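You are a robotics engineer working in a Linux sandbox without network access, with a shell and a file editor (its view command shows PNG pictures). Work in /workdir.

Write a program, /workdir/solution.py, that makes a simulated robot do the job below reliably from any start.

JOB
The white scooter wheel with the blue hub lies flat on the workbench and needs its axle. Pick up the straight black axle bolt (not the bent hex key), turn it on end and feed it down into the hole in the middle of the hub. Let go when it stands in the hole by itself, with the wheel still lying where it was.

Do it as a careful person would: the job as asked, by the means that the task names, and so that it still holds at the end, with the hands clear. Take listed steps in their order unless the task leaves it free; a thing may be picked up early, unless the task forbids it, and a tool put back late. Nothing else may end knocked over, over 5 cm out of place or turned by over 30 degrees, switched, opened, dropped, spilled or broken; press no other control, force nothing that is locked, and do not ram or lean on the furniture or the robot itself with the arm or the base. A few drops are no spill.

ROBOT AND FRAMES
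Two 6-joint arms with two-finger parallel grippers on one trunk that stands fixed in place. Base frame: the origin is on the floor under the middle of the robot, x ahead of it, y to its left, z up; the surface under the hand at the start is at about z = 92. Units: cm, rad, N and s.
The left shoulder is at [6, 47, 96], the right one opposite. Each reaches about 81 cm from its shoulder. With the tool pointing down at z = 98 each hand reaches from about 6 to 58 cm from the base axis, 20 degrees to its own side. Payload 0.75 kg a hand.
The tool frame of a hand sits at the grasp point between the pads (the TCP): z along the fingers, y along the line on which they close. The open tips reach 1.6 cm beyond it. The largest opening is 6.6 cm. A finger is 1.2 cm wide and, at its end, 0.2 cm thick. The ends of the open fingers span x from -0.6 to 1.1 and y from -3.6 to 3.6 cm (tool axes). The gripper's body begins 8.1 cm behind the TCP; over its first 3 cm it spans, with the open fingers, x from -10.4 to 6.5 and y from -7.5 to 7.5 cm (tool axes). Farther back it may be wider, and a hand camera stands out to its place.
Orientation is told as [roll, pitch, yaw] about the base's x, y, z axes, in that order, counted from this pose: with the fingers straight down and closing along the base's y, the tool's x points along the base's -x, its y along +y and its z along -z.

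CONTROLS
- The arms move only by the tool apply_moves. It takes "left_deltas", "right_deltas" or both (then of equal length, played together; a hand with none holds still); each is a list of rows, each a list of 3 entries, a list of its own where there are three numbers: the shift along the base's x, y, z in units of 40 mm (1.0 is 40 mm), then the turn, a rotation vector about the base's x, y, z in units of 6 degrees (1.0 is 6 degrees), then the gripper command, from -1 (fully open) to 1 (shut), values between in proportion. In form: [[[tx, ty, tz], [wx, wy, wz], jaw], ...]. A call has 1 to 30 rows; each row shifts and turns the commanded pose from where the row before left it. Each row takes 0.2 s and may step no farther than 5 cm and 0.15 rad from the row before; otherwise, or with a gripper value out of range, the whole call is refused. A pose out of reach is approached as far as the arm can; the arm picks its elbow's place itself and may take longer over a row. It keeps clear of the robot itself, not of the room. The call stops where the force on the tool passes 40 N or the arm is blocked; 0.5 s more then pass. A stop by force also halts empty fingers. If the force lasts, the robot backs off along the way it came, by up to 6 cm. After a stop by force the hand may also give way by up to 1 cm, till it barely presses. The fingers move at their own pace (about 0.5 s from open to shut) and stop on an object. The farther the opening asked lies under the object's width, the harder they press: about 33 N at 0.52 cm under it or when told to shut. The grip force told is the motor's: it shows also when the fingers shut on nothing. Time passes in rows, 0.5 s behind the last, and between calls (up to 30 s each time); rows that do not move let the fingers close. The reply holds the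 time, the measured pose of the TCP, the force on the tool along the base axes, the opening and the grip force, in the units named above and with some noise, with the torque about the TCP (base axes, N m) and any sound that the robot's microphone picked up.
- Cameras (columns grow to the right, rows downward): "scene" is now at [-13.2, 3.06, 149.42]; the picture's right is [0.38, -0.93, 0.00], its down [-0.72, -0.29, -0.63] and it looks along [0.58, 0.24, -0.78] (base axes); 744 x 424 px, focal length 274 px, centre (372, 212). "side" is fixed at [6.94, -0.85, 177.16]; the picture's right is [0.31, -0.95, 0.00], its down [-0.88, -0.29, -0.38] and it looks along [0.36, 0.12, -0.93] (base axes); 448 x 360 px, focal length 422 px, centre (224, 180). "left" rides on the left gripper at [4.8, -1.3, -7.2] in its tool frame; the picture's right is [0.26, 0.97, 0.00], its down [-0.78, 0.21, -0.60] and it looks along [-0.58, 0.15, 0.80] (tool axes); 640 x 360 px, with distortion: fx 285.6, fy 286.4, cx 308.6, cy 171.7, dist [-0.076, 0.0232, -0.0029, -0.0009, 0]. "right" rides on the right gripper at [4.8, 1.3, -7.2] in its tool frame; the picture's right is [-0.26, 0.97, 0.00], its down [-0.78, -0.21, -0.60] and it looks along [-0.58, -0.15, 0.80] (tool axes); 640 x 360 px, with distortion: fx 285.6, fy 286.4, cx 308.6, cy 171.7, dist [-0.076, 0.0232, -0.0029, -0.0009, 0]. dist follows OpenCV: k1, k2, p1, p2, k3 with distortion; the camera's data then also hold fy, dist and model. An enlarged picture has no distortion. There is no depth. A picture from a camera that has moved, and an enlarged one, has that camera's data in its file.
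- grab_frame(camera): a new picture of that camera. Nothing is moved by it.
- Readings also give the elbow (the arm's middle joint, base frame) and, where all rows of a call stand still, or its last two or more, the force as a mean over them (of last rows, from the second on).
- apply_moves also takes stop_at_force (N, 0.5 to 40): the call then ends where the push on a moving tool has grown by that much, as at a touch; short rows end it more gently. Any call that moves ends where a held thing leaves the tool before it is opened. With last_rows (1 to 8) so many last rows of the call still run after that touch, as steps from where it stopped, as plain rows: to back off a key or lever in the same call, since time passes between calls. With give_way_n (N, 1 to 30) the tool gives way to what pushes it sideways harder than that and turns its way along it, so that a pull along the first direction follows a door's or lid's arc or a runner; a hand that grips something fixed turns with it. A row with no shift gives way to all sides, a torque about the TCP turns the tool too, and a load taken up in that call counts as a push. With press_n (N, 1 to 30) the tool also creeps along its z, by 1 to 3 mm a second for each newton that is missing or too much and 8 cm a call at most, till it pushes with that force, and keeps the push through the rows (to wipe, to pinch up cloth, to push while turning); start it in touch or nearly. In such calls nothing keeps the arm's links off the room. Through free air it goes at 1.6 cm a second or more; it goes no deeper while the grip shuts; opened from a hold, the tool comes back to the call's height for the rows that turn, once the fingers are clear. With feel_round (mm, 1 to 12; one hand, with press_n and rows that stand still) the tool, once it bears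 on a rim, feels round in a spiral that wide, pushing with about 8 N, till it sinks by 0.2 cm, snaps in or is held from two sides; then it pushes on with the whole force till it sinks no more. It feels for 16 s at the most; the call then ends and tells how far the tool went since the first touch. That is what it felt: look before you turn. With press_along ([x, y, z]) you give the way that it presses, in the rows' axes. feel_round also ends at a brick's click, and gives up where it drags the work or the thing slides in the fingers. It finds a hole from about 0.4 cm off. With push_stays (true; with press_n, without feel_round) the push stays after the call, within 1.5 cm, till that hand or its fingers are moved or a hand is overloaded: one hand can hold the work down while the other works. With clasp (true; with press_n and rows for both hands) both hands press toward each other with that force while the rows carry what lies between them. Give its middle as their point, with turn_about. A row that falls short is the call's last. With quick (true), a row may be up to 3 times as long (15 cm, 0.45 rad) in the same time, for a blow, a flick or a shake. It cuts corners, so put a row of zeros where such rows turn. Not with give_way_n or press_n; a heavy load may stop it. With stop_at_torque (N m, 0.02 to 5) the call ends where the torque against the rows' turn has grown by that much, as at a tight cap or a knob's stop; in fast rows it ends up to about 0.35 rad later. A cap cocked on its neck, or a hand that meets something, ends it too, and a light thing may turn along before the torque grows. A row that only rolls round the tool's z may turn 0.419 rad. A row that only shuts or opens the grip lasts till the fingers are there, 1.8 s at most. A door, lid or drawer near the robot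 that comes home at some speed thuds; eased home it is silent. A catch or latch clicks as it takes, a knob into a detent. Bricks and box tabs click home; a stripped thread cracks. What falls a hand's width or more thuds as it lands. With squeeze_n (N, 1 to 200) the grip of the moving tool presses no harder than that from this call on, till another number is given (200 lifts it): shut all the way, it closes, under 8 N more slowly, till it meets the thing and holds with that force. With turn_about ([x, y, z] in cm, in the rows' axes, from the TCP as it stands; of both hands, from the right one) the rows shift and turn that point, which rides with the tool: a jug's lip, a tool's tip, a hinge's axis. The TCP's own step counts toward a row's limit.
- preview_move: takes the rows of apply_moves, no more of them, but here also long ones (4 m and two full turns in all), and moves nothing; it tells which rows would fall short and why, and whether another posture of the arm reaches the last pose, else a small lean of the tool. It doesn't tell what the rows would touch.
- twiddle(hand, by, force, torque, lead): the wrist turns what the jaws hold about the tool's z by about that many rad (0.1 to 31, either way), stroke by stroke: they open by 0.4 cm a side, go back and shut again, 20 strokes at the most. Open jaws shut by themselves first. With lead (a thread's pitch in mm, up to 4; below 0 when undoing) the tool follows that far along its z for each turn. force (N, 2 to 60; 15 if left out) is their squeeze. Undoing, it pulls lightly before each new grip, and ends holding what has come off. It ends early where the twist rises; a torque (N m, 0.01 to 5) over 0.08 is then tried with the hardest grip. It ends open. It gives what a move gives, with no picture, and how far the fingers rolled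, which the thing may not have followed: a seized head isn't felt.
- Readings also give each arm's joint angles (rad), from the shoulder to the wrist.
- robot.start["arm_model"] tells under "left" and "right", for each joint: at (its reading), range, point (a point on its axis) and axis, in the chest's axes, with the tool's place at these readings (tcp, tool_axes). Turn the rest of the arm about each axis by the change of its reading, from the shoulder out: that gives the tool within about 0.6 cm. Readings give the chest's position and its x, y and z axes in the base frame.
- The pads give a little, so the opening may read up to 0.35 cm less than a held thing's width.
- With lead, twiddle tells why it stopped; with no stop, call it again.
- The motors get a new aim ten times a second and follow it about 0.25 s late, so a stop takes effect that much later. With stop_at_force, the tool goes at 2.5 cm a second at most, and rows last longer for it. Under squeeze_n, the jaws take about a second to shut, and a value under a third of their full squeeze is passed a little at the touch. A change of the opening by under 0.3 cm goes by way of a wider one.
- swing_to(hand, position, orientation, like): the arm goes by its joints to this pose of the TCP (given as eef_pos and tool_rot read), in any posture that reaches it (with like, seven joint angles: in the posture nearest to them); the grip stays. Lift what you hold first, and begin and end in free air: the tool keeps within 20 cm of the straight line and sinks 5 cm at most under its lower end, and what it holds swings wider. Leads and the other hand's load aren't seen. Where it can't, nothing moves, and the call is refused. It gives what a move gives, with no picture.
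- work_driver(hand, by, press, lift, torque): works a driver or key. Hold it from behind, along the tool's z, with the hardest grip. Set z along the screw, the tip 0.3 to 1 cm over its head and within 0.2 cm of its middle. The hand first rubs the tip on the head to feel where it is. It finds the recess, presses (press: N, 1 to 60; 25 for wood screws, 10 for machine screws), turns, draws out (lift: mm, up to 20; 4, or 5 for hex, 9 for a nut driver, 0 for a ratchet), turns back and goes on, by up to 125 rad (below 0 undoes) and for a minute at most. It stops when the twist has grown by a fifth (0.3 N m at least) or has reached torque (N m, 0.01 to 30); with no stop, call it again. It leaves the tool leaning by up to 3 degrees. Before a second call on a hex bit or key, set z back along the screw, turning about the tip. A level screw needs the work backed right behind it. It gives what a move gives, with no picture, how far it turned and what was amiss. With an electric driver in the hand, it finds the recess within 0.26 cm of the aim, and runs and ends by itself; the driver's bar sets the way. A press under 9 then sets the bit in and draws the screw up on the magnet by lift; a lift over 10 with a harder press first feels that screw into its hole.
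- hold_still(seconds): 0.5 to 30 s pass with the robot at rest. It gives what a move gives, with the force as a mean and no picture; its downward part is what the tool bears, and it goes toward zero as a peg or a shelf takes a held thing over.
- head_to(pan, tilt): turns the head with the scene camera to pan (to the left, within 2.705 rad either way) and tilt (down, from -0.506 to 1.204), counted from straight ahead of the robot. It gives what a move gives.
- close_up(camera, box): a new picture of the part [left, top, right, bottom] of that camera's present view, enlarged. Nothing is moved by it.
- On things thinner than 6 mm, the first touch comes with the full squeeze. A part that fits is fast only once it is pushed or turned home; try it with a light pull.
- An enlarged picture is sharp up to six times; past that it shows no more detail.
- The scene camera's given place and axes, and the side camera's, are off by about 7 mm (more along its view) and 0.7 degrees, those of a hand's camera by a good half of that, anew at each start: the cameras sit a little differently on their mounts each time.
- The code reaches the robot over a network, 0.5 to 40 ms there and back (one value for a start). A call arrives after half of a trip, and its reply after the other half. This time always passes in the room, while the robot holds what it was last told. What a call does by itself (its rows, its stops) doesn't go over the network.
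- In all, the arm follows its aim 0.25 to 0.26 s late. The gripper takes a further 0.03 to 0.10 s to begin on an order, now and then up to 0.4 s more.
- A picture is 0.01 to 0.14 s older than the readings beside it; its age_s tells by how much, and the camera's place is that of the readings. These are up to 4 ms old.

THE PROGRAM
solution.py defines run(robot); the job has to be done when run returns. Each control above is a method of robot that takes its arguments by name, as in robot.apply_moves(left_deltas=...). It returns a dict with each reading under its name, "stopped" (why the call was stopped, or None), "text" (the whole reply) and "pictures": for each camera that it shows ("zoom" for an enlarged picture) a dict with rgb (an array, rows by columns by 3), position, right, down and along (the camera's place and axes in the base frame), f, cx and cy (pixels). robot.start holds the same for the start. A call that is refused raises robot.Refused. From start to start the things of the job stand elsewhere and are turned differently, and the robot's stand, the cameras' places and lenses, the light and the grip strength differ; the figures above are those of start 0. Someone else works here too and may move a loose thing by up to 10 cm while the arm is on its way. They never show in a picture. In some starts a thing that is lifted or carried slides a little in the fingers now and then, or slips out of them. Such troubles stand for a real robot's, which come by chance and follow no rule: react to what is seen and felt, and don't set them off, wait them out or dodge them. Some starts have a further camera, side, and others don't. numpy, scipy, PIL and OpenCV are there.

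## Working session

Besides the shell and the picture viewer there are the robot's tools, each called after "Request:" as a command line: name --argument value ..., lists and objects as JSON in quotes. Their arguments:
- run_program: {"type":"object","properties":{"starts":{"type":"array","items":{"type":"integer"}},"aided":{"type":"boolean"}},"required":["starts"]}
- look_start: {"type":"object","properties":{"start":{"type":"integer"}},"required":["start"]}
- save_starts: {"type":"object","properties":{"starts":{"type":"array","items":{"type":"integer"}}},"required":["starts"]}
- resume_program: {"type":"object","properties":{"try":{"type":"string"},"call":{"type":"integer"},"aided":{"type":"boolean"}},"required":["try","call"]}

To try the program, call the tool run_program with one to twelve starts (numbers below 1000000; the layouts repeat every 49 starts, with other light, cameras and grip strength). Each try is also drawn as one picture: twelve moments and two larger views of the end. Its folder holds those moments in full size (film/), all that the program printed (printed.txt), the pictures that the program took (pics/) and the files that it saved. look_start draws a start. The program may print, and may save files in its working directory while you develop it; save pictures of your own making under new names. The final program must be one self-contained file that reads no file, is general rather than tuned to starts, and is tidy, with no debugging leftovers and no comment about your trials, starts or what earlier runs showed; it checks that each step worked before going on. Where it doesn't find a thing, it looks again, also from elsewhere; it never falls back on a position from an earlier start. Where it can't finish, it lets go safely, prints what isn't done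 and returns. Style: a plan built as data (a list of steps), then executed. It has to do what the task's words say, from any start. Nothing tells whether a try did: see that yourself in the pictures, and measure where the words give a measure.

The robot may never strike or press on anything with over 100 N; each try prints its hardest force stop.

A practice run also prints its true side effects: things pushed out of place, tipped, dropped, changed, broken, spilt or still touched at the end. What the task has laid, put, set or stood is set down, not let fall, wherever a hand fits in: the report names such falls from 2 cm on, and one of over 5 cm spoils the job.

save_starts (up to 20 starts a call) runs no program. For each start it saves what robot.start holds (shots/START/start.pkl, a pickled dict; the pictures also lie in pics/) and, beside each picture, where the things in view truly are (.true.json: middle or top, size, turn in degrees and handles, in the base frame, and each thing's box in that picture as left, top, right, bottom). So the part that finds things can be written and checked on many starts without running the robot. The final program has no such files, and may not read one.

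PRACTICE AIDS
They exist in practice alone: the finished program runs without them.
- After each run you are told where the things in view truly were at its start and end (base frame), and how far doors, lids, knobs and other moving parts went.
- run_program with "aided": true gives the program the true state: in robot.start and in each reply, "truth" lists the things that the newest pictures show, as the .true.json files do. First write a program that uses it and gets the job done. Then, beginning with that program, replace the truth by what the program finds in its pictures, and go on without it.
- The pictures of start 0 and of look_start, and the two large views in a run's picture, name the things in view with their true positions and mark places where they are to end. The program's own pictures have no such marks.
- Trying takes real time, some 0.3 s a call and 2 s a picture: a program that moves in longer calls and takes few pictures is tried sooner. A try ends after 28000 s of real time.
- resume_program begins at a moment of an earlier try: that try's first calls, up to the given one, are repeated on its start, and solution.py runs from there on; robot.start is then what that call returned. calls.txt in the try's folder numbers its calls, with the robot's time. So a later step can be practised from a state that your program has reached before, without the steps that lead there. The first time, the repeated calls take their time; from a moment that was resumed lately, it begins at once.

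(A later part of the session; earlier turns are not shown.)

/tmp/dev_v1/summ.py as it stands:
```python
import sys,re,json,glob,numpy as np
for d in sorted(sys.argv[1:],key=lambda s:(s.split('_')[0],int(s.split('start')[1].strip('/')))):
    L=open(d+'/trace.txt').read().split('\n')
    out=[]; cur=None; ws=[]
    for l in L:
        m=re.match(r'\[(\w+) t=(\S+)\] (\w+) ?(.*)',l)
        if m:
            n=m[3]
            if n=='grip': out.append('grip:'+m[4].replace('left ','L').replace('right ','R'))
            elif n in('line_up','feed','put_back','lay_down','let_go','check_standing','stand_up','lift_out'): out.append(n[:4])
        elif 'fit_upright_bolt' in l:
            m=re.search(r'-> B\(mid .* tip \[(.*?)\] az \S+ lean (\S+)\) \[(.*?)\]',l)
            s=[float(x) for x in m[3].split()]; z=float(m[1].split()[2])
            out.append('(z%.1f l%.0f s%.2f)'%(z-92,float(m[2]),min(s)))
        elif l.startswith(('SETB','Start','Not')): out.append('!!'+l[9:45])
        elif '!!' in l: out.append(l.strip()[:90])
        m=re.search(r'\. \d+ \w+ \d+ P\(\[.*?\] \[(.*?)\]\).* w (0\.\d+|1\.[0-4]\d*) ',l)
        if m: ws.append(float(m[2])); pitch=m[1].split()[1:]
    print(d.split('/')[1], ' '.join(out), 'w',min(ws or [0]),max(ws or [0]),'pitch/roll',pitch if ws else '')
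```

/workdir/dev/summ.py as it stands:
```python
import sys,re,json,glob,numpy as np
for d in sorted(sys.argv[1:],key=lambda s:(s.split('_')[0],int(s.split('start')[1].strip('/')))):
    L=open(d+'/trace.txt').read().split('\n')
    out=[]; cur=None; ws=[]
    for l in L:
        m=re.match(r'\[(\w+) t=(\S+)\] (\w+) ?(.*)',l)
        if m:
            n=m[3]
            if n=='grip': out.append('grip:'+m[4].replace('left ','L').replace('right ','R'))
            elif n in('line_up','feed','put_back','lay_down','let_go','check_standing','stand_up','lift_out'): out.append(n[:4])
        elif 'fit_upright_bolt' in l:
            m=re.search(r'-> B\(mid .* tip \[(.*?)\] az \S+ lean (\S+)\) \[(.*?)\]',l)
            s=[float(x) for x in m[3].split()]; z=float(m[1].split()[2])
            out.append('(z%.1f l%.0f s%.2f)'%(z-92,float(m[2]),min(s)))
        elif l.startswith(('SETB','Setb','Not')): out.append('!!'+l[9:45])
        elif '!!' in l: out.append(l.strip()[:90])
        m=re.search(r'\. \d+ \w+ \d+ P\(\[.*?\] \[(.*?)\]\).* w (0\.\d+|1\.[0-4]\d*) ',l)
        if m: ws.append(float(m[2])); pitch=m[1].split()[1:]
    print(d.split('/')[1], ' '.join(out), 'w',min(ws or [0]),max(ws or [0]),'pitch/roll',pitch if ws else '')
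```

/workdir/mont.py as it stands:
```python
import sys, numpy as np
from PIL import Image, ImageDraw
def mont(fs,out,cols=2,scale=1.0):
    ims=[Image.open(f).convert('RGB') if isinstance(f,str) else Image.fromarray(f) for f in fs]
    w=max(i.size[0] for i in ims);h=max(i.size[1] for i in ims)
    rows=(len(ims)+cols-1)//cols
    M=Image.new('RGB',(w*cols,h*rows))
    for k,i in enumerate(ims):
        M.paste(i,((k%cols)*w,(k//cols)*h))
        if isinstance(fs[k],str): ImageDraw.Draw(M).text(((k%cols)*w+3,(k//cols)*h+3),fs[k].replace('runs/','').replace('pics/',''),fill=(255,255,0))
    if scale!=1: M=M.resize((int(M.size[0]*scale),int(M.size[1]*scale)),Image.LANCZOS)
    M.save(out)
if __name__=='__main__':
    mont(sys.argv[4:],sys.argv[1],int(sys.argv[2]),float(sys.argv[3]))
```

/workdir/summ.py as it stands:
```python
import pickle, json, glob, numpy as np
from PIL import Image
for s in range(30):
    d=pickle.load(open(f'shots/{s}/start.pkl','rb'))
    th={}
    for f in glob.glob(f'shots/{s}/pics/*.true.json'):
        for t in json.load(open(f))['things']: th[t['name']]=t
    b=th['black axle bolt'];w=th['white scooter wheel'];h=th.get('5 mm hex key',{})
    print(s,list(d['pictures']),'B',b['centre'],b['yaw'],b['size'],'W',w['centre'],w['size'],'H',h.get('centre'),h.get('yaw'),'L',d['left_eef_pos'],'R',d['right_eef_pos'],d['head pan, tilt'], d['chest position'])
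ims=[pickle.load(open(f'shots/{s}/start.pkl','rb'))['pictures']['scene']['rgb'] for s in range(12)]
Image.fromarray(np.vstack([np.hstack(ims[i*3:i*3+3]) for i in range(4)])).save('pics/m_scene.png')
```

Request:
run_program --starts '[51,52,53,54,55,56,57,58,59,60,61,62]' --aided true

```text
start 51: the program ran to its end; ended at 95 s after 75 calls; force stops 0; side effects: none; picture: runs/013_start51/film.png
truly, at the start (base frame, cm): black axle bolt middle [44.5, -1.9, 92.6], turned -52.0 degrees; white scooter wheel middle [55.0, 2.0, 93.2], turned -90.0 degrees; 5 mm hex key middle [62.0, -8.0, 92.2], turned -80.0 degrees; red wheel bearing middle [61.5, 25.3, 92.3], turned -90.0 degrees; red wheel bearing middle [61.5, 28.9, 92.3], turned -90.0 degrees; sanding block middle [65.0, -23.0, 93.5], turned -5.0 degrees
truly, at the end (base frame, cm): black axle bolt middle [55.0, 2.2, 95.4], turned 106.0 degrees; white scooter wheel middle [55.0, 2.0, 93.2], turned -90.0 degrees; parts scale tare button middle [60.4, 40.5, 93.9], slid to -0.0 (shut 0.0, open 0.2); sponge middle [61.0, -37.0, 93.6]; red wheel bearing middle [61.5, 32.5, 92.3], turned -90.0 degrees; ultrasonic bath power button middle [58.7, 60.5, 94.6], slid to -0.0 (shut 0.0, open 0.2); red wheel bearing middle [61.5, 28.9, 92.3], turned -90.0 degrees
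truly, parts that move: ultrasonic bath power button slides from 0 (shut) to 2 (open) mm: -0 at the start, -0 to -0 on the way, -0 at the end; parts scale tare button slides from 0 (shut) to 2 (open) mm: -0 at the start, -0 to -0 on the way, -0 at the end; roller drum turns from 0 (shut) to 360 (open) degrees: -0.2 at the start, -0.2 to -0.2 on the way, -0.2 at the end
t=16.9 Setback: the bolt is not where it was.
t=95.4 end 75 95.4 (([55.0, 2.2, 95.4], 106.0, 88), [55.0, 2.0, 93.2])

start 52: the program ran to its end; ended at 173 s after 129 calls; force stops 1, the hardest at 40 N; side effects: none; picture: runs/013_start52/film.png
truly, at the start (base frame, cm): black axle bolt middle [49.8, -3.8, 92.6], turned 52.0 degrees; white scooter wheel middle [55.0, 22.0, 93.2], turned -90.0 degrees; 5 mm hex key middle [62.0, 12.0, 92.2], turned -80.0 degrees; sponge middle [61.0, -17.0, 93.6]; sanding block middle [65.0, -3.0, 93.5], turned -5.0 degrees
truly, at the end (base frame, cm): black axle bolt middle [54.9, 21.9, 95.4], turned 85.0 degrees; white scooter wheel middle [55.0, 22.0, 93.2], turned -90.0 degrees; red wheel bearing middle [61.5, 45.3, 92.3], turned -90.0 degrees; red wheel bearing middle [61.5, 48.9, 92.3], turned -90.0 degrees
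truly, parts that move: heat gun switch slides from 0 (shut) to 14 (open) mm: -0 at the start, -0 to -0 on the way, -0 at the end; roller drum turns from 0 (shut) to 360 (open) degrees: -0.2 at the start, -0.2 to -0.2 on the way, -0.2 at the end; parts scale tare button slides from 0 (shut) to 2 (open) mm: -0 at the start, -0 to -0 on the way, -0 at the end
t=16.3 Setback: the bolt is not where it was.
t=31.8 Setback: the bolt is not where it was.
t=91.2 Setback: the left arm's move ended early: stopped in row 2 (left hand): the force on the tool passed its limit at 40 N (the readings are from after the stop); the commanded pose is now the measured one.
t=172.5 end 129 172.5 (([54.9, 21.9, 95.4], 85.0, 88), [55.0, 22.0, 93.2])

start 53: the program ran to its end; ended at 126 s after 110 calls; force stops 0; side effects: none; picture: runs/013_start53/film.png
truly, at the start (base frame, cm): black axle bolt middle [51.8, -10.5, 92.6], turned -41.0 degrees; white scooter wheel middle [55.0, 2.0, 93.2], turned -90.0 degrees; 5 mm hex key middle [62.0, -8.0, 92.2], turned -80.0 degrees; red wheel bearing middle [61.5, 25.3, 92.3], turned -90.0 degrees; red wheel bearing middle [61.5, 28.9, 92.3], turned -90.0 degrees; sanding block middle [65.0, -23.0, 93.5], turned -5.0 degrees
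truly, at the end (base frame, cm): black axle bolt middle [54.8, 2.0, 95.4], turned 66.0 degrees; white scooter wheel middle [55.0, 2.0, 93.2], turned -90.0 degrees; parts scale tare button middle [60.4, 40.5, 93.9], slid to -0.0 (shut 0.0, open 0.2); sponge middle [61.0, -37.0, 93.6]; red wheel bearing middle [61.5, 32.5, 92.3], turned -90.0 degrees; ultrasonic bath power button middle [58.7, 60.5, 94.6], slid to -0.0 (shut 0.0, open 0.2); red wheel bearing middle [61.5, 28.9, 92.3], turned -90.0 degrees
truly, parts that move: ultrasonic bath power button slides from 0 (shut) to 2 (open) mm: -0 at the start, -0 to -0 on the way, -0 at the end; parts scale tare button slides from 0 (shut) to 2 (open) mm: -0 at the start, -0 to -0 on the way, -0 at the end; roller drum turns from 0 (shut) to 360 (open) degrees: -0.2 at the start, -0.2 to -0.2 on the way, -0.2 at the end
t=126.3 end 110 126.3 (([54.8, 2.0, 95.4], 66.0, 88), [55.0, 2.0, 93.2])

start 54: the program ran to its end; ended at 602 s after 442 calls; force stops 0; side effects: none; picture: runs/013_start54/film.png
truly, at the start (base frame, cm): black axle bolt middle [42.6, -4.4, 92.6], turned 33.0 degrees; white scooter wheel middle [50.0, 12.0, 93.2], turned -90.0 degrees; sponge middle [56.0, -27.0, 93.6]; 5 mm hex key middle [57.0, 2.0, 92.2], turned -80.0 degrees; red wheel bearing middle [56.5, 35.3, 92.3], turned -90.0 degrees; sanding block middle [60.0, -13.0, 93.5], turned -5.0 degrees; red wheel bearing middle [56.5, 38.9, 92.3], turned -90.0 degrees; red wheel bearing middle [56.5, 42.5, 92.3], turned -90.0 degrees; parts scale tare button middle [55.4, 50.5, 93.9], slid to -0.0 (shut 0.0, open 0.2)
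truly, at the end (base frame, cm): black axle bolt middle [33.0, 3.0, 92.5], turned 20.0 degrees; white scooter wheel middle [50.0, 12.0, 93.2], turned -90.0 degrees; parts scale tare button middle [55.4, 50.5, 93.9], slid to -0.0 (shut 0.0, open 0.2); red wheel bearing middle [56.5, 38.9, 92.3], turned -90.0 degrees; red wheel bearing middle [56.5, 42.5, 92.3], turned -90.0 degrees; red wheel bearing middle [56.5, 35.3, 92.3], turned -90.0 degrees; sponge middle [56.0, -27.0, 93.6]; heat gun switch middle [62.6, -50.2, 97.2], slid to -0.0 (shut 0.0, open 1.4)
truly, parts that move: parts scale tare button slides from 0 (shut) to 2 (open) mm: -0 at the start, -0 to -0 on the way, -0 at the end; heat gun switch slides from 0 (shut) to 14 (open) mm: -0 at the start, -0 to -0 on the way, -0 at the end; roller drum turns from 0 (shut) to 360 (open) degrees: -0.2 at the start, -0.2 to -0.2 on the way, -0.2 at the end
t=19.4 Setback: the bolt is not where it was.
t=70.0 Setback: the wheel is not where it was.
t=135.4 Setback: the wheel is not where it was.
t=182.8 Setback: the bolt is not where it was.
t=210.4 Setback: the bolt is not where it was.
t=296.1 Setback: the wheel is not where it was.
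t=409.7 Setback: the wheel is not where it was.
t=456.6 Setback: the bolt is not where it was.
t=483.8 Setback: the bolt is not where it was.
t=571.9 Setback: the wheel is not where it was.
t=602.3 Not done: the bolt has not been stood in the hub.
t=602.3 end 442 602.3 (([33.0, 3.0, 92.5], 20.0, 30), [50.0, 12.0, 93.2])

start 55: the program ran to its end; ended at 71 s after 62 calls; force stops 0; side effects: none; picture: runs/013_start55/film.png
truly, at the start (base frame, cm): black axle bolt middle [40.6, -26.1, 92.6], turned -59.0 degrees; white scooter wheel middle [50.0, -3.0, 93.2], turned -90.0 degrees; ultrasonic bath power button middle [53.7, 55.5, 94.6], slid to -0.0 (shut 0.0, open 0.2); ultrasonic bath timer knob middle [53.1, 61.6, 95.2], turned to 0.0 degrees (shut 0.0, open 270.0); parts scale tare button middle [55.4, 35.5, 93.9], slid to -0.0 (shut 0.0, open 0.2); bath lid middle [62.7, 65.0, 111.6], turned -90.0 degrees; parts scale middle [64.0, 41.0, 92.9], turned -90.0 degrees; ultrasonic bath middle [62.7, 65.0, 101.0], turned -90.0 degrees; red wheel bearing middle [56.5, 27.5, 92.3], turned -90.0 degrees; red wheel bearing middle [56.5, 23.9, 92.3], turned -90.0 degrees; 5 mm hex key middle [57.0, -13.0, 92.2], turned -80.0 degrees; red wheel bearing middle [56.5, 20.3, 92.3], turned -90.0 degrees; sanding block middle [60.0, -28.0, 93.5], turned -5.0 degrees; sponge middle [56.0, -42.0, 93.6]
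truly, at the end (base frame, cm): black axle bolt middle [49.6, -3.2, 95.4], turned -121.0 degrees; white scooter wheel middle [50.0, -3.0, 93.2], turned -90.0 degrees; sponge middle [56.0, -42.0, 93.6]; red wheel bearing middle [56.5, 27.5, 92.3], turned -90.0 degrees; red wheel bearing middle [56.5, 23.9, 92.3], turned -90.0 degrees; sanding block middle [60.0, -28.0, 93.5], turned -5.0 degrees; red wheel bearing middle [56.5, 20.3, 92.3], turned -90.0 degrees; bath lid middle [62.7, 65.0, 111.6], turned -90.0 degrees
truly, parts that move: ultrasonic bath power button slides from 0 (shut) to 2 (open) mm: -0 at the start, -0 to -0 on the way, -0 at the end; ultrasonic bath timer knob turns from 0 (shut) to 270 (open) degrees: 0 at the start, 0 to 0 on the way, 0 at the end; parts scale tare button slides from 0 (shut) to 2 (open) mm: -0 at the start, -0 to -0 on the way, -0 at the end; roller drum turns from 0 (shut) to 360 (open) degrees: -0.2 at the start, -0.2 to -0.2 on the way, -0.2 at the end
t=71.2 end 62 71.2 (([49.6, -3.2, 95.4], -121.0, 88), [50.0, -3.0, 93.2])

start 56: the program ran to its end; ended at 75 s after 61 calls; force stops 0; side effects: none; picture: runs/013_start56/film.png
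truly, at the start (base frame, cm): black axle bolt middle [40.4, 2.4, 92.6], turned -19.0 degrees; white scooter wheel middle [55.0, 12.0, 93.2], turned -90.0 degrees; 5 mm hex key middle [62.0, 2.0, 92.2], turned -80.0 degrees; red wheel bearing middle [61.5, 35.3, 92.3], turned -90.0 degrees; sanding block middle [65.0, -13.0, 93.5], turned -5.0 degrees; sponge middle [61.0, -27.0, 93.6]; red wheel bearing middle [61.5, 38.9, 92.3], turned -90.0 degrees
truly, at the end (base frame, cm): black axle bolt middle [55.0, 12.2, 95.4], turned 106.0 degrees; white scooter wheel middle [55.0, 12.0, 93.2], turned -90.0 degrees; parts scale tare button middle [60.4, 50.5, 93.9], slid to -0.0 (shut 0.0, open 0.2); red wheel bearing middle [61.5, 38.9, 92.3], turned -90.0 degrees; red wheel bearing middle [61.5, 42.5, 92.3], turned -90.0 degrees; red wheel bearing middle [61.5, 35.3, 92.3], turned -90.0 degrees; sponge middle [61.0, -27.0, 93.6]
truly, parts that move: parts scale tare button slides from 0 (shut) to 2 (open) mm: -0 at the start, -0 to -0 on the way, -0 at the end; roller drum turns from 0 (shut) to 360 (open) degrees: -0.2 at the start, -0.2 to -0.2 on the way, -0.2 at the end
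t=74.6 end 61 74.6 (([55.0, 12.2, 95.4], 106.0, 88), [55.0, 12.0, 93.2])

start 57: the program ran to its end; ended at 120 s after 101 calls; force stops 0; side effects: none; picture: runs/013_start57/film.png
truly, at the start (base frame, cm): black axle bolt middle [31.8, 1.3, 92.6], turned 166.0 degrees; white scooter wheel middle [50.0, 12.0, 93.2], turned -90.0 degrees; 5 mm hex key middle [57.0, 2.0, 92.2], turned -80.0 degrees; red wheel bearing middle [56.5, 35.3, 92.3], turned -90.0 degrees; sanding block middle [60.0, -13.0, 93.5], turned -5.0 degrees; red wheel bearing middle [56.5, 38.9, 92.3], turned -90.0 degrees; sponge middle [56.0, -27.0, 93.6]; red wheel bearing middle [56.5, 42.5, 92.3], turned -90.0 degrees
truly, at the end (base frame, cm): black axle bolt middle [50.0, 12.0, 95.4], turned 77.0 degrees; white scooter wheel middle [50.0, 12.0, 93.2], turned -90.0 degrees; parts scale tare button middle [55.4, 50.5, 93.9], slid to -0.0 (shut 0.0, open 0.2); red wheel bearing middle [56.5, 38.9, 92.3], turned -90.0 degrees; red wheel bearing middle [56.5, 42.5, 92.3], turned -90.0 degrees; red wheel bearing middle [56.5, 35.3, 92.3], turned -90.0 degrees; sponge middle [56.0, -27.0, 93.6]; heat gun switch middle [62.6, -50.2, 97.2], slid to -0.0 (shut 0.0, open 1.4)
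truly, parts that move: heat gun switch slides from 0 (shut) to 14 (open) mm: -0 at the start, -0 to -0 on the way, -0 at the end; parts scale tare button slides from 0 (shut) to 2 (open) mm: -0 at the start, -0 to -0 on the way, -0 at the end; roller drum turns from 0 (shut) to 360 (open) degrees: -0.2 at the start, -0.2 to -0.2 on the way, -0.2 at the end
t=119.5 end 101 119.5 (([50.0, 12.0, 95.4], 77.0, 88), [50.0, 12.0, 93.2])

start 58: the program ran to its end; ended at 114 s after 102 calls; force stops 0; side effects: none; picture: runs/013_start58/film.png
truly, at the start (base frame, cm): black axle bolt middle [52.1, -11.7, 92.6], turned -72.0 degrees; white scooter wheel middle [55.0, 12.0, 93.2], turned -90.0 degrees; 5 mm hex key middle [62.0, 2.0, 92.2], turned -80.0 degrees
truly, at the end (base frame, cm): black axle bolt middle [54.8, 12.1, 95.4], turned 107.0 degrees; white scooter wheel middle [55.0, 12.0, 93.2], turned -90.0 degrees; parts scale tare button middle [60.4, 50.5, 93.9], slid to -0.0 (shut 0.0, open 0.2); red wheel bearing middle [61.5, 38.9, 92.3], turned -90.0 degrees; red wheel bearing middle [61.5, 42.5, 92.3], turned -90.0 degrees; red wheel bearing middle [61.5, 35.3, 92.3], turned -90.0 degrees; sponge middle [61.0, -27.0, 93.6]
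truly, parts that move: parts scale tare button slides from 0 (shut) to 2 (open) mm: -0 at the start, -0 to -0 on the way, -0 at the end; heat gun switch slides from 0 (shut) to 14 (open) mm: -0 at the start, -0 to -0 on the way, -0 at the end; roller drum turns from 0 (shut) to 360 (open) degrees: -0.2 at the start, -0.2 to -0.2 on the way, -0.2 at the end
t=113.9 end 102 113.9 (([54.8, 12.1, 95.4], 107.0, 88), [55.0, 12.0, 93.2])

start 59: the program ran to its end; ended at 285 s after 247 calls; force stops 0; side effects: none; picture: runs/013_start59/film.png
truly, at the start (base frame, cm): black axle bolt middle [47.7, -9.4, 92.6], turned -88.0 degrees; white scooter wheel middle [50.0, 7.0, 93.2], turned -90.0 degrees; sanding block middle [60.0, -18.0, 93.5], turned -5.0 degrees; sponge middle [56.0, -32.0, 93.6]; 5 mm hex key middle [57.0, -3.0, 92.2], turned -80.0 degrees; red wheel bearing middle [56.5, 30.3, 92.3], turned -90.0 degrees; red wheel bearing middle [56.5, 33.9, 92.3], turned -90.0 degrees; red wheel bearing middle [56.5, 37.5, 92.3], turned -90.0 degrees
truly, at the end (base frame, cm): black axle bolt middle [49.7, 7.1, 95.4], turned -164.0 degrees; white scooter wheel middle [50.0, 7.0, 93.2], turned -90.0 degrees; parts scale tare button middle [55.4, 45.5, 93.9], slid to -0.0 (shut 0.0, open 0.2); sponge middle [56.0, -32.0, 93.6]; red wheel bearing middle [56.5, 37.5, 92.3], turned -90.0 degrees; red wheel bearing middle [56.5, 33.9, 92.3], turned -90.0 degrees; red wheel bearing middle [56.5, 30.3, 92.3], turned -90.0 degrees; heat gun switch middle [62.6, -55.2, 97.2], slid to -0.0 (shut 0.0, open 1.4); ultrasonic bath power button middle [53.7, 65.5, 94.6], slid to -0.0 (shut 0.0, open 0.2)
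truly, parts that move: parts scale tare button slides from 0 (shut) to 2 (open) mm: -0 at the start, -0 to -0 on the way, -0 at the end; heat gun switch slides from 0 (shut) to 14 (open) mm: -0 at the start, -0 to -0 on the way, -0 at the end; roller drum turns from 0 (shut) to 360 (open) degrees: -0.2 at the start, -0.2 to -0.2 on the way, -0.2 at the end; ultrasonic bath power button slides from 0 (shut) to 2 (open) mm: -0 at the start, -0 to -0 on the way, -0 at the end
t=72.4 Setback: the bolt is not between the fingers.
t=139.0 Setback: the left arm's move ended early: stopped in row 2 (left hand): the held thing left the tool; the commanded pose is now the measured one.
t=211.2 Setback: the bolt is not between the fingers.
t=284.6 end 247 284.6 (([49.7, 7.1, 95.4], -164.0, 88), [50.0, 7.0, 93.2])

start 60: the program ran to its end; ended at 81 s after 70 calls; force stops 0; side effects: none; picture: runs/013_start60/film.png
truly, at the start (base frame, cm): black axle bolt middle [46.2, -29.8, 92.6], turned 61.0 degrees; white scooter wheel middle [50.0, -3.0, 93.2], turned -90.0 degrees; sponge middle [56.0, -42.0, 93.6]; sanding block middle [60.0, -28.0, 93.5], turned -5.0 degrees; ultrasonic bath power button middle [53.7, 55.5, 94.6], slid to -0.0 (shut 0.0, open 0.2); ultrasonic bath timer knob middle [53.1, 61.6, 95.2], turned to 0.0 degrees (shut 0.0, open 270.0); parts scale tare button middle [55.4, 35.5, 93.9], slid to -0.0 (shut 0.0, open 0.2); 5 mm hex key middle [57.0, -13.0, 92.2], turned -80.0 degrees; bath lid middle [62.7, 65.0, 111.6], turned -90.0 degrees; red wheel bearing middle [56.5, 27.5, 92.3], turned -90.0 degrees; ultrasonic bath middle [62.7, 65.0, 101.0], turned -90.0 degrees; parts scale middle [64.0, 41.0, 92.9], turned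 -90.0 degrees; red wheel bearing middle [56.5, 23.9, 92.3], turned -90.0 degrees; red wheel bearing middle [56.5, 20.3, 92.3], turned -90.0 degrees
truly, at the end (base frame, cm): black axle bolt middle [49.7, -3.0, 95.4], turned -100.0 degrees; white scooter wheel middle [50.0, -3.0, 93.2], turned -90.0 degrees; sponge middle [56.0, -42.0, 93.6]; red wheel bearing middle [56.5, 27.5, 92.3], turned -90.0 degrees; red wheel bearing middle [56.5, 23.9, 92.3], turned -90.0 degrees; sanding block middle [60.0, -28.0, 93.5], turned -5.0 degrees; red wheel bearing middle [56.5, 20.3, 92.3], turned -90.0 degrees; bath lid middle [62.7, 65.0, 111.6], turned -90.0 degrees
truly, parts that move: ultrasonic bath power button slides from 0 (shut) to 2 (open) mm: -0 at the start, -0 to -0 on the way, -0 at the end; ultrasonic bath timer knob turns from 0 (shut) to 270 (open) degrees: 0 at the start, 0 to 0 on the way, 0 at the end; parts scale tare button slides from 0 (shut) to 2 (open) mm: -0 at the start, -0 to -0 on the way, -0 at the end; roller drum turns from 0 (shut) to 360 (open) degrees: -0.2 at the start, -0.2 to -0.2 on the way, -0.2 at the end
t=81.5 end 70 81.5 (([49.7, -3.0, 95.4], -100.0, 88), [50.0, -3.0, 93.2])

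start 61: the program ran to its end; ended at 135 s after 109 calls; force stops 0; side effects: none; picture: runs/013_start61/film.png
truly, at the start (base frame, cm): black axle bolt middle [31.8, -9.7, 92.6], turned 177.0 degrees; white scooter wheel middle [50.0, 7.0, 93.2], turned -90.0 degrees; 5 mm hex key middle [57.0, -3.0, 92.2], turned -80.0 degrees; sanding block middle [60.0, -18.0, 93.5], turned -5.0 degrees; sponge middle [56.0, -32.0, 93.6]; red wheel bearing middle [56.5, 30.3, 92.3], turned -90.0 degrees; red wheel bearing middle [56.5, 33.9, 92.3], turned -90.0 degrees
truly, at the end (base frame, cm): black axle bolt middle [49.8, 7.1, 95.4], turned 134.0 degrees; white scooter wheel middle [50.0, 7.0, 93.2], turned -90.0 degrees; parts scale tare button middle [55.4, 45.5, 93.9], slid to -0.0 (shut 0.0, open 0.2); sponge middle [56.0, -32.0, 93.6]; red wheel bearing middle [56.5, 37.5, 92.3], turned -90.0 degrees; red wheel bearing middle [56.5, 33.9, 92.3], turned -90.0 degrees; red wheel bearing middle [56.5, 30.3, 92.3], turned -90.0 degrees; ultrasonic bath power button middle [53.7, 65.5, 94.6], slid to -0.0 (shut 0.0, open 0.2); heat gun switch middle [62.6, -55.2, 97.2], slid to -0.0 (shut 0.0, open 1.4)
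truly, parts that move: parts scale tare button slides from 0 (shut) to 2 (open) mm: -0 at the start, -0 to -0 on the way, -0 at the end; heat gun switch slides from 0 (shut) to 14 (open) mm: -0 at the start, -0 to -0 on the way, -0 at the end; roller drum turns from 0 (shut) to 360 (open) degrees: -0.2 at the start, -0.2 to -0.2 on the way, -0.2 at the end; ultrasonic bath power button slides from 0 (shut) to 2 (open) mm: -0 at the start, -0 to -0 on the way, -0 at the end
t=19.7 Setback: the right arm has no way to its next pose.
t=134.7 end 109 134.7 (([49.8, 7.1, 95.4], 134.0, 88), [50.0, 7.0, 93.2])

start 62: the program ran to its end; ended at 111 s after 97 calls; force stops 0; side effects: none; picture: runs/013_start62/film.png
truly, at the start (base frame, cm): black axle bolt middle [39.6, 0.0, 92.6], turned -140.0 degrees; white scooter wheel middle [50.0, 17.0, 93.2], turned -90.0 degrees; 5 mm hex key middle [57.0, 7.0, 92.2], turned -80.0 degrees; sponge middle [56.0, -22.0, 93.6]; sanding block middle [60.0, -8.0, 93.5], turned -5.0 degrees; red wheel bearing middle [56.5, 40.3, 92.3], turned -90.0 degrees; red wheel bearing middle [56.5, 43.9, 92.3], turned -90.0 degrees; red wheel bearing middle [56.5, 47.5, 92.3], turned -90.0 degrees
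truly, at the end (base frame, cm): black axle bolt middle [49.9, 17.1, 95.4], turned 143.0 degrees; white scooter wheel middle [50.0, 17.0, 93.2], turned -90.0 degrees; red wheel bearing middle [56.5, 40.3, 92.3], turned -90.0 degrees; red wheel bearing middle [56.5, 43.9, 92.3], turned -90.0 degrees; red wheel bearing middle [56.5, 47.5, 92.3], turned -90.0 degrees; parts scale tare button middle [55.4, 55.5, 93.9], slid to -0.0 (shut 0.0, open 0.2); heat gun switch middle [62.6, -45.2, 97.2], slid to -0.0 (shut 0.0, open 1.4); sponge middle [56.0, -22.0, 93.6]
truly, parts that move: heat gun switch slides from 0 (shut) to 14 (open) mm: -0 at the start, -0 to -0 on the way, -0 at the end; roller drum turns from 0 (shut) to 360 (open) degrees: -0.2 at the start, -0.2 to -0.2 on the way, -0.2 at the end; parts scale tare button slides from 0 (shut) to 2 (open) mm: -0 at the start, -0 to -0 on the way, -0 at the end
t=110.7 end 97 110.7 (([49.9, 17.1, 95.4], 143.0, 88), [50.0, 17.0, 93.2])
```

```bash
cd /workdir && python3 dev/summ.py runs/013_* | cut -c1-700; echo; grep -v '^      \.' runs/013_start54/trace.txt | head -90 | cut -c1-230
```

```text
013_start51 !!the bolt is not where it was. grip:LG(0,116,0,0) line (z6.3 l2 s0.52) (z3.2 l0 s0.62) feed (z0.0 l2 s0.50) let_ chec (z-0.1 l0 s0.70) w 0.57 0.65 pitch/roll ['29.1', '1.3']
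013_start52 !!the bolt is not where it was. !!the bolt is not where it was. grip:RG(180,65,0,0) lay_ !! 62 stopped in row 2 (left hand): the force on the tool passed its limit at 40 N (the re !!the left arm's move ended early: sto !! 63 None ['stops so far: 1, the hardest at 40 N'] !! 64 None ['stops so far: 1, the hardest at 40 N'] !! 65 None ['stops so far: 1, the hardest at 40 N'] !! 66 None ['stops so far: 1, the hardest at 40 N'] !! 71 None ['stops so far: 1, the hardest at 40 N'] !! 72 None ['stops so far: 1, the hardest at 40 N'] !! 73 None ['stops so far: 1, the hardest at 40 N'] !! 75 None ['stops so far: 1, the hardest at 40 N'] grip:LG(0,116,0,0) !! 77 None ['stops so far: 1, the 
013_start53 grip:RG(180,55,0,20) lay_ grip:LG(0,116,0,0) line (z6.0 l5 s0.61) (z3.7 l1 s0.65) feed (z-0.1 l1 s0.47) let_ chec (z-0.1 l0 s0.70) w 0.58 0.64 pitch/roll ['24.9', '2.3']
013_start54 !!the bolt is not where it was. grip:LG(0,116,0,0) line !!the wheel is not where it was. put_ lay_ grip:LG(0,116,0,0) line !!the wheel is not where it was. put_ lay_ !!the bolt is not where it was. !!the bolt is not where it was. grip:RG(180,77,0,0) lay_ grip:LG(0,116,0,0) line !!the wheel is not where it was. put_ lay_ grip:LG(0,90,0,0) lay_ grip:LG(0,116,0,0) line !!the wheel is not where it was. put_ lay_ !!the bolt is not where it was. !!the bolt is not where it was. grip:LG(0,90,0,0) lay_ grip:LG(0,116,0,0) line !!the wheel is not where it was. put_ lay_ !! the bolt has not been stood in the  w 0.63 0.68 pitch/roll ['116.3', '-0.2']
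013_start55 grip:RG(0,116,0,0) line (z5.9 l3 s0.68) (z2.7 l1 s0.61) (z3.4 l0 s0.59) feed (z-0.0 l1 s0.44) let_ chec (z-0.1 l0 s0.64) w 0.65 0.65 pitch/roll ['27.4', '-2.8']
013_start56 grip:LG(0,116,0,0) line (z7.2 l2 s0.55) (z3.0 l0 s0.53) feed (z0.2 l1 s0.35) let_ chec (z-0.0 l0 s0.69) w 0.55 0.55 pitch/roll ['30.2', '-0.9']
013_start57 grip:LG(180,90,0,0) lay_ grip:LG(0,116,0,0) line (z5.6 l2 s0.61) (z3.5 l0 s0.63) feed (z-0.1 l1 s0.43) let_ chec (z-0.1 l0 s0.66) w 0.58 0.65 pitch/roll ['26.7', '0.3']
013_start58 grip:RG(180,116,0,-20) lay_ grip:LG(0,116,0,0) line (z5.9 l3 s0.53) (z3.3 l2 s0.59) (z3.2 l0 s0.59) feed (z0.2 l1 s0.42) let_ chec (z-0.0 l0 s0.68) w 0.56 0.66 pitch/roll ['30.1', '0.1']
013_start59 grip:RG(0,65,0,0) lay_ grip:LG(0,116,0,0) !!the bolt is not between the fingers. grip:RG(0,90,0,0) lay_ grip:LG(0,116,0,0) !! 122 stopped in row 2 (left hand): the held thing left the tool; the commanded pose is n !!the left arm's move ended early: sto grip:RG(0,77,0,0) lay_ grip:LG(0,116,0,0) !!the bolt is not between the fingers. grip:LG(0,116,0,0) line (z4.9 l7 s0.70) (z3.3 l0 s0.67) feed (z0.1 l0 s0.45) let_ chec (z-0.1 l0 s0.69) w 0.0 0.7 pitch/roll ['24.1', '-5.']
013_start60 grip:RG(0,116,0,0) line (z5.5 l1 s0.66) (z2.8 l3 s0.68) (z3.4 l0 s0.66) feed (z-0.1 l3 s0.43) let_ chec (z-0.1 l0 s0.70) w 0.57 0.57 pitch/roll ['25.3', '-0.9']
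013_start61 grip:RG(0,116,0,0) !!the right arm has no way to its next grip:RG(0,90,0,0) lay_ grip:LG(0,116,0,0) line (z5.0 l4 s0.65) (z3.5 l0 s0.66) feed (z-0.1 l3 s0.44) let_ chec (z-0.0 l0 s0.68) w 0.63 0.65 pitch/roll ['23.6', '-3.4']
013_start62 grip:RG(0,65,0,0) lay_ grip:LG(0,116,0,0) line (z6.0 l2 s0.55) (z3.6 l0 s0.54) feed (z-0.1 l1 s0.41) let_ chec (z-0.0 l1 s0.68) w 0.65 0.66 pitch/roll ['28.8', '-1.8']

[None t=None] park left
     go left P([ 26.  40. 116.] [-0. 90.  0.]) miss [-0.02 -0.09  0.53] [-0.5 -0.2 -0.2] calls 1 w 6.6
[1 t=2.5] park right
     go right P([ 26. -40. 116.] [-0. 90.  0.]) miss [-0.24 -0.13  0.67] [ 0.5 -0.1 -0.1] calls 1 w 6.61
[2 t=5.4] survey 
    5 fit_lying_bolt  -> B(mid [40.96 -3.57 92.55] tip [43.79 -1.69 92.43] az 33.6 lean 88.0) 0.68 | true (([42.6, -4.4, 92.6], 33.0, 1), [50.0, 12.0, 93.2])
    6 fit_lying_bolt  -> B(mid [40.98 -3.58 92.55] tip [43.79 -1.68 92.43] az 34.0 lean 88.0) 0.86 | true (([42.6, -4.4, 92.6], 33.0, 1), [50.0, 12.0, 93.2])
    6 dark_width  -> 0.78 | true 
    6 dark_width  -> 1.24 | true 
[6 t=6.7] plan_job 
[6 t=6.7] aim_at_bolt right G(0,116,0,0)
     go right P([40.65 -3.8  98.01] [-146.  116.    0.]) miss [-0.08  0.26 -0.17] [-0.3  0.4  0.4] calls 3 w 6.61
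    10 fit_lying_bolt  -> B(mid [43.8  -6.34 93.1 ] tip [45.71 -3.53 92.98] az 55.8 lean 88.0) 0.13 | true (([34.1, -1.0, 92.5], 27.0, 30), [50.0, 12.0, 93.2])
Setback: the bolt is not where it was.
[10 t=19.4] park left
[10 t=19.4] park right
     go right P([ 40.57  -3.54 103.  ] [-145.6  115.5    0. ]) miss [0.2  0.05 0.06] [ 0.1 -0.3 -0.2] calls 1 w 6.61
     go right P([ 26. -40. 116.] [-0. 90.  0.]) miss [ 0.   -0.12  0.33] [ 2.2 -2.5  0.9] calls 2 w 6.61
[13 t=30.4] survey 
    16 fit_lying_bolt  -> B(mid [32.52 -0.14 92.55] tip [35.57  1.37 92.43] az 26.4 lean 88.0) 0.68 | true (([34.1, -1.0, 92.5], 27.0, 30), [50.0, 12.0, 93.2])
    17 fit_lying_bolt  -> B(mid [32.51 -0.15 92.55] tip [35.55  1.37 92.43] az 26.6 lean 88.0) 0.85 | true (([34.1, -1.0, 92.5], 27.0, 30), [50.0, 12.0, 93.2])
    17 dark_width  -> 0.80 | true 
    17 dark_width  -> 1.20 | true 
[17 t=31.5] plan_job 
[17 t=31.5] aim_at_bolt left G(0,116,0,0)
     go left P([32.16 -0.33 98.01] [-153.4  116.     0. ]) miss [-0.04 -0.13 -0.59] [ 0.9  0.4 -0.3] calls 2 w 6.6
    20 fit_lying_bolt  -> B(mid [33.98 -1.02 92.68] tip [37.03  0.48 92.56] az 26.2 lean 88.0) 0.65 | true (([34.1, -1.0, 92.5], 27.0, 30), [50.0, 12.0, 93.2])
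     go left P([33.63 -1.19 98.14] [-153.8  116.     0. ]) miss [0.11 0.06 0.61] [-0.7 -0.4  0. ] calls 1 w 6.6
    22 fit_lying_bolt  -> B(mid [34.2  -0.99 92.57] tip [37.25  0.51 92.45] az 26.1 lean 88.0) 0.65 | true (([34.1, -1.0, 92.5], 27.0, 30), [50.0, 12.0, 93.2])
    22 dark_width  -> 1.02 | true 
    22 dark_width  -> 1.24 | true 
[22 t=42.8] grip left G(0,116,0,0)
     go left P([32.54 -1.8  95.53] [-153.9  116.     0. ]) miss [-0.03 -0.05 -0.31] [ 0.  -0.  -0.3] calls 3 w 2.82
     go left P([32.54 -1.8  94.13] [-153.9  116.     0. ]) miss [-0.03 -0.04  0.03] [ 0.1  0.  -0.4] calls 1 w 2.82
     go left P([32.47 -1.87 99.  ] [-154.2  116.4   -0.1]) miss [ 0.18 -0.06 -0.01] [-0.3  0.1 -0. ] calls 1 w 0.63
[40 t=59.2] turn_on_end left -1.27
     go left P([ 32.09  -0.34 103.18] [-154.2  116.2    0.2]) miss [ 0.04 -0.1  -0.09] [0.4 0.2 0.3] calls 1 w 0.63
     go left P([ 48.31  13.77 103.18] [-73.  28.   0.]) miss [ 0.1   0.09 -0.23] [-0.2  0.5  0.4] calls 2 w 0.63
[43 t=64.7] watch right P([ 46.96  -1.96 102.91] [92. 56.  0.])
     go right P([ 46.96  -1.96 102.91] [92. 56.  0.]) miss [ 0.22  0.4  -0.21] [0.3 0.2 0.4] calls 2 w 6.61
[46 t=70.0] line_up left right -1.27
    47 register [48.58 12.91 92.  ] -> [48.59 12.92 92.  ] | true 
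    48 register [48.58 12.91 92.  ] -> None | true 
Setback: the wheel is not where it was.
[48 t=70.0] park right
     go right P([ 26. -40. 116.] [-0. 90.  0.]) miss [-0.62 -0.54  0.17] [ 0.8 -2.9  0.7] calls 1 w 6.61
[49 t=74.8] put_back left
     go left P([ 31.95  -0.4  103.  ] [-154.2  116.4   -0.1]) miss [-0.1  -0.13 -0.68] [ 0.3  0.2 -0.4] calls 2 w 0.63
[51 t=79.7] lay_down left P([32.47 -1.87 93.47] [-154.2  116.4   -0.1])
     go left P([32.47 -1.87 98.47] [-154.2  116.4   -0.1]) miss [-0.11  0.17  0.47] [-0.4 -0.1  0.1] calls 1 w 0.63
     go left P([32.47 -1.87 94.67] [-154.2  116.4   -0.1]) miss [-0.02  0.09 -0.4 ] [ 0.1  0.1 -0.2] calls 4 w 0.63
[68 t=94.8] park left
     go left P([ 31.88  -0.48 103.  ] [-154.5  116.4   -0.1]) miss [0.14 0.03 0.35] [-0.1 -0.2  0.6] calls 1 w 2.73
     go left P([ 26.  40. 116.] [-0. 90.  0.]) miss [-0.42  0.28 -0.29] [-0.9 -2.3  0.7] calls 1 w 6.6
[70 t=102.1] survey 
    73 fit_lying_bolt  -> B(mid [32.38 -0.02 92.55] tip [35.45  1.44 92.43] az 25.4 lean 88.0) 0.68 | true (([34.0, -0.8, 92.5], 26.0, 30), [50.0, 12.0, 93.2])
    74 fit_lying_bolt  -> B(mid [32.38 -0.01 92.55] tip [35.45  1.46 92.43] az 25.6 lean 88.0) 0.84 | true (([34.0, -0.8, 92.5], 26.0, 30), [50.0, 12.0, 93.2])
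    74 dark_width  -> 0.80 | true 
    74 dark_width  -> 1.22 | true 
[74 t=103.1] plan_job 
[74 t=103.1] aim_at_bolt left G(0,116,0,0)
     go left P([32.03 -0.17 98.01] [-154.4  116.     0. ]) miss [-0.02 -0.21 -0.67] [ 0.7  0.3 -0.1] calls 2 w 6.6
    77 fit_lying_bolt  -> B(mid [33.89 -0.86 92.63] tip [36.97  0.58 92.51] az 25.2 lean 88.0) 0.65 | true (([34.0, -0.8, 92.5], 26.0, 30), [50.0, 12.0, 93.2])
     go left P([33.54 -1.03 98.09] [-154.8  116.     0. ]) miss [-0.02  0.03  0.64] [-0.7 -0.6  0.1] calls 1 w 6.6
    79 fit_lying_bolt  -> B(mid [34.03 -0.86 92.61] tip [37.1   0.58 92.49] az 25.2 lean 88.0) 0.63 | true (([34.0, -0.8, 92.5], 26.0, 30), [50.0, 12.0, 93.2])
    79 dark_width  -> 1.02 | true 
    79 dark_width  -> 1.24 | true 
[79 t=113.4] grip left G(0,116,0,0)
     go left P([32.36 -1.65 95.58] [-154.8  116.     0. ]) miss [0.05 0.09 0.  ] [0.  0.2 0.1] calls 1 w 2.8
     go left P([32.36 -1.65 94.18] [-154.8  116.     0. ]) miss [ 0.05  0.09 -0.24] [ 0.1  0.3 -0.4] calls 1 w 2.8
     go left P([32.31 -1.64 99.  ] [-154.8  116.4   -0.1]) miss [-0.13 -0.2   0.14] [-0.3  0.6 -0.1] calls 1 w 0.65
[90 t=124.3] turn_on_end left -1.27
     go left P([ 31.71  -0.49 103.18] [-154.9  115.8   -0.1]) miss [ 0.22 -0.18 -0.52] [ 0.6 -0.4  0.3] calls 1 w 0.65
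     go left P([ 48.31  13.77 103.18] [-73.  28.   0.]) miss [ 0.13  0.14 -0.13] [-0.2  0.3  0.2] calls 2 w 0.65
[93 t=130.2] watch right P([ 46.95  -1.96 102.91] [92. 56.  0.])
     go right P([ 46.95  -1.96 102.91] [92. 56.  0.]) miss [ 0.01  0.29 -0.47] [-0.1  0.2  0.6] calls 2 w 6.61
[96 t=135.4] line_up left right -1.27
    97 register [48.57 12.91 92.  ] -> [48.6  12.92 92.  ] | true 
    98 register [48.57 12.91 92.  ] -> None | true 
Setback: the wheel is not where it was.
[98 t=135.4] park right
     go right P([ 26. -40. 116.] [-0. 90.  0.]) miss [-0.22 -0.39  1.01] [ 1.  -3.1  0.6] calls 1 w 6.61
[99 t=140.1] put_back left
     go left P([ 31.92  -0.51 103.  ] [-154.8  116.4   -0.1]) miss [-0.12 -0.05 -0.66] [ 0.3  0.1 -0.4] calls 2 w 0.65
[101 t=145.2] lay_down left P([32.31 -1.64 93.46] [-154.8  116.4   -0.1])
     go left P([32.31 -1.64 98.46] [-154.8  116.4   -0.1]) miss [-0.19  0.32  0.66] [-0.4  0.1 -0. ] calls 1 w 0.65
     go left P([32.31 -1.64 94.66] [-154.8  116.4   -0.1]) miss [-0.01 -0.02  0.07] [-0.4  0.2 -0. ] calls 1 w 0.65
[115 t=157.2] park left
     go left P([ 31.98  -0.72 103.  ] [-155.   116.1    0.6]) miss [ 0.17 -0.07  0.07] [ 0.4 -0.3 -0. ] calls 1 w 2.73
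     go left P([ 26.  40. 116.] [-0. 90.  0.]) miss [-0.68  0.39 -0.64] [-0.7 -2.3  0.8] calls 1 w 6.63
```

```bash
cd /workdir && ls runs/013_start54/pics | grep png | head -60 | tr '\n' ' '; grep -h dark_width runs/013_start*/trace.txt | awk '{printf "%s%s", $4, (NR%2?"/":"  ")}' | fold -w 200; cat dev/tv.py
```

```text
000_left.png 000_right.png 000_scene.png 000_side.png 005_scene.png 006_zoom.png 007_zoom.png 012_right.png 019_scene.png 020_zoom.png 021_zoom.png 025_left.png 027_left.png 056_right.png 057_zoom.png 058_zoom.png 087_scene.png 088_zoom.png 089_zoom.png 093_left.png 095_left.png 115_right.png 116_zoom.png 117_zoom.png 141_scene.png 142_zoom.png 143_zoom.png 148_right.png 150_right.png 152_right.png 154_right.png 160_scene.png 161_zoom.png 162_zoom.png 167_right.png 169_right.png 171_right.png 173_right.png 179_scene.png 180_zoom.png 181_zoom.png 184_right.png 219_scene.png 220_zoom.png 221_zoom.png 224_left.png 226_left.png 245_right.png 246_zoom.png 247_zoom.png 271_scene.png 272_zoom.png 273_zoom.png 276_left.png 278_left.png 313_scene.png 314_zoom.png 315_zoom.png 318_left.png 320_left.png 1.04/1.52  0.98/1.48  0.76/1.20  0.96/1.38  0.94/1.38  0.96/1.38  0.82/1.24  1.00/1.34  1.00/1.34  0.96/1.22  1.10/1.54  1.08/1.32  1.00/1.42  0.88/1.14  0.78/1.24  0.80/1.20  1.02/1.24  0.80/1.22  1.
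02/1.24  0.80/1.22  1.00/1.18  1.00/1.18  1.00/1.18  1.00/1.18  0.80/1.20  1.00/1.14  1.02/1.20  1.02/1.20  1.00/1.18  0.80/1.22  0.80/1.20  0.78/1.22  1.00/1.24  0.78/1.22  0.94/1.20  0.76/1.22  1.00
/1.22  0.76/1.22  1.00/1.14  0.98/1.18  0.98/1.16  0.98/1.18  0.76/1.22  1.00/1.14  0.98/1.18  0.96/1.16  0.98/1.16  0.76/1.20  0.92/1.18  0.76/1.20  1.02/1.22  1.00/1.42  0.78/1.18  0.98/1.40  0.88/1
.16  0.96/1.20  0.96/1.26  0.84/1.24  0.94/1.24  0.98/1.44  0.76/1.18  0.92/1.38  0.82/1.20  0.92/1.42  0.92/1.18  0.92/1.42  0.86/1.20  0.96/1.46  0.78/1.18  0.92/1.36  0.82/1.22  0.98/1.46  0.82/1.1
8  0.92/1.40  0.82/1.22  0.94/1.42  0.82/1.20  0.92/1.32  1.08/1.34  0.76/1.16  0.78/1.18  0.74/1.16  0.78/1.16  0.92/1.38  0.82/1.22  0.80/1.22  0.82/1.20  0.88/1.24  0.92/1.20  import json,glob,time,sys
from PIL import Image
exec(open('/workdir/dev/p1_head.py').read()+open('/workdir/dev/p2_vision.py').read())
np.set_printoptions(suppress=True,precision=2,linewidth=200)
def load(f):
    d=json.load(open(f.replace('.png','.json'))); d['rgb']=np.array(Image.open(f).convert('RGB')); return View(d)
def draw_bolt(view,bolt,img=None,col=(0,255,0)):
    img=view.rgb.astype(np.uint8).copy() if img is None else img
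    ac=unit(np.cross(bolt.axis,bolt.tip-view.position))
    for s in (-1,1):
        for p in view.project(bolt.tip+STATIONS[:,None]*bolt.axis+s*RADII[:,None]*ac): cv2.circle(img,tuple(np.round(p).astype(int)),1,col,-1)
    for p in view.project(np.array([bolt.tip,along(bolt,BOLT_L)])): cv2.circle(img,tuple(np.round(p).astype(int)),2,(255,0,0),-1)
    return img
```

```bash
cd /workdir && d=runs/013_start54/pics; python3 mont.py /tmp/m.png 2 1 $d/056_right.png $d/058_zoom.png $d/057_zoom.png $d/148_right.png
```

```text
(no output)
```

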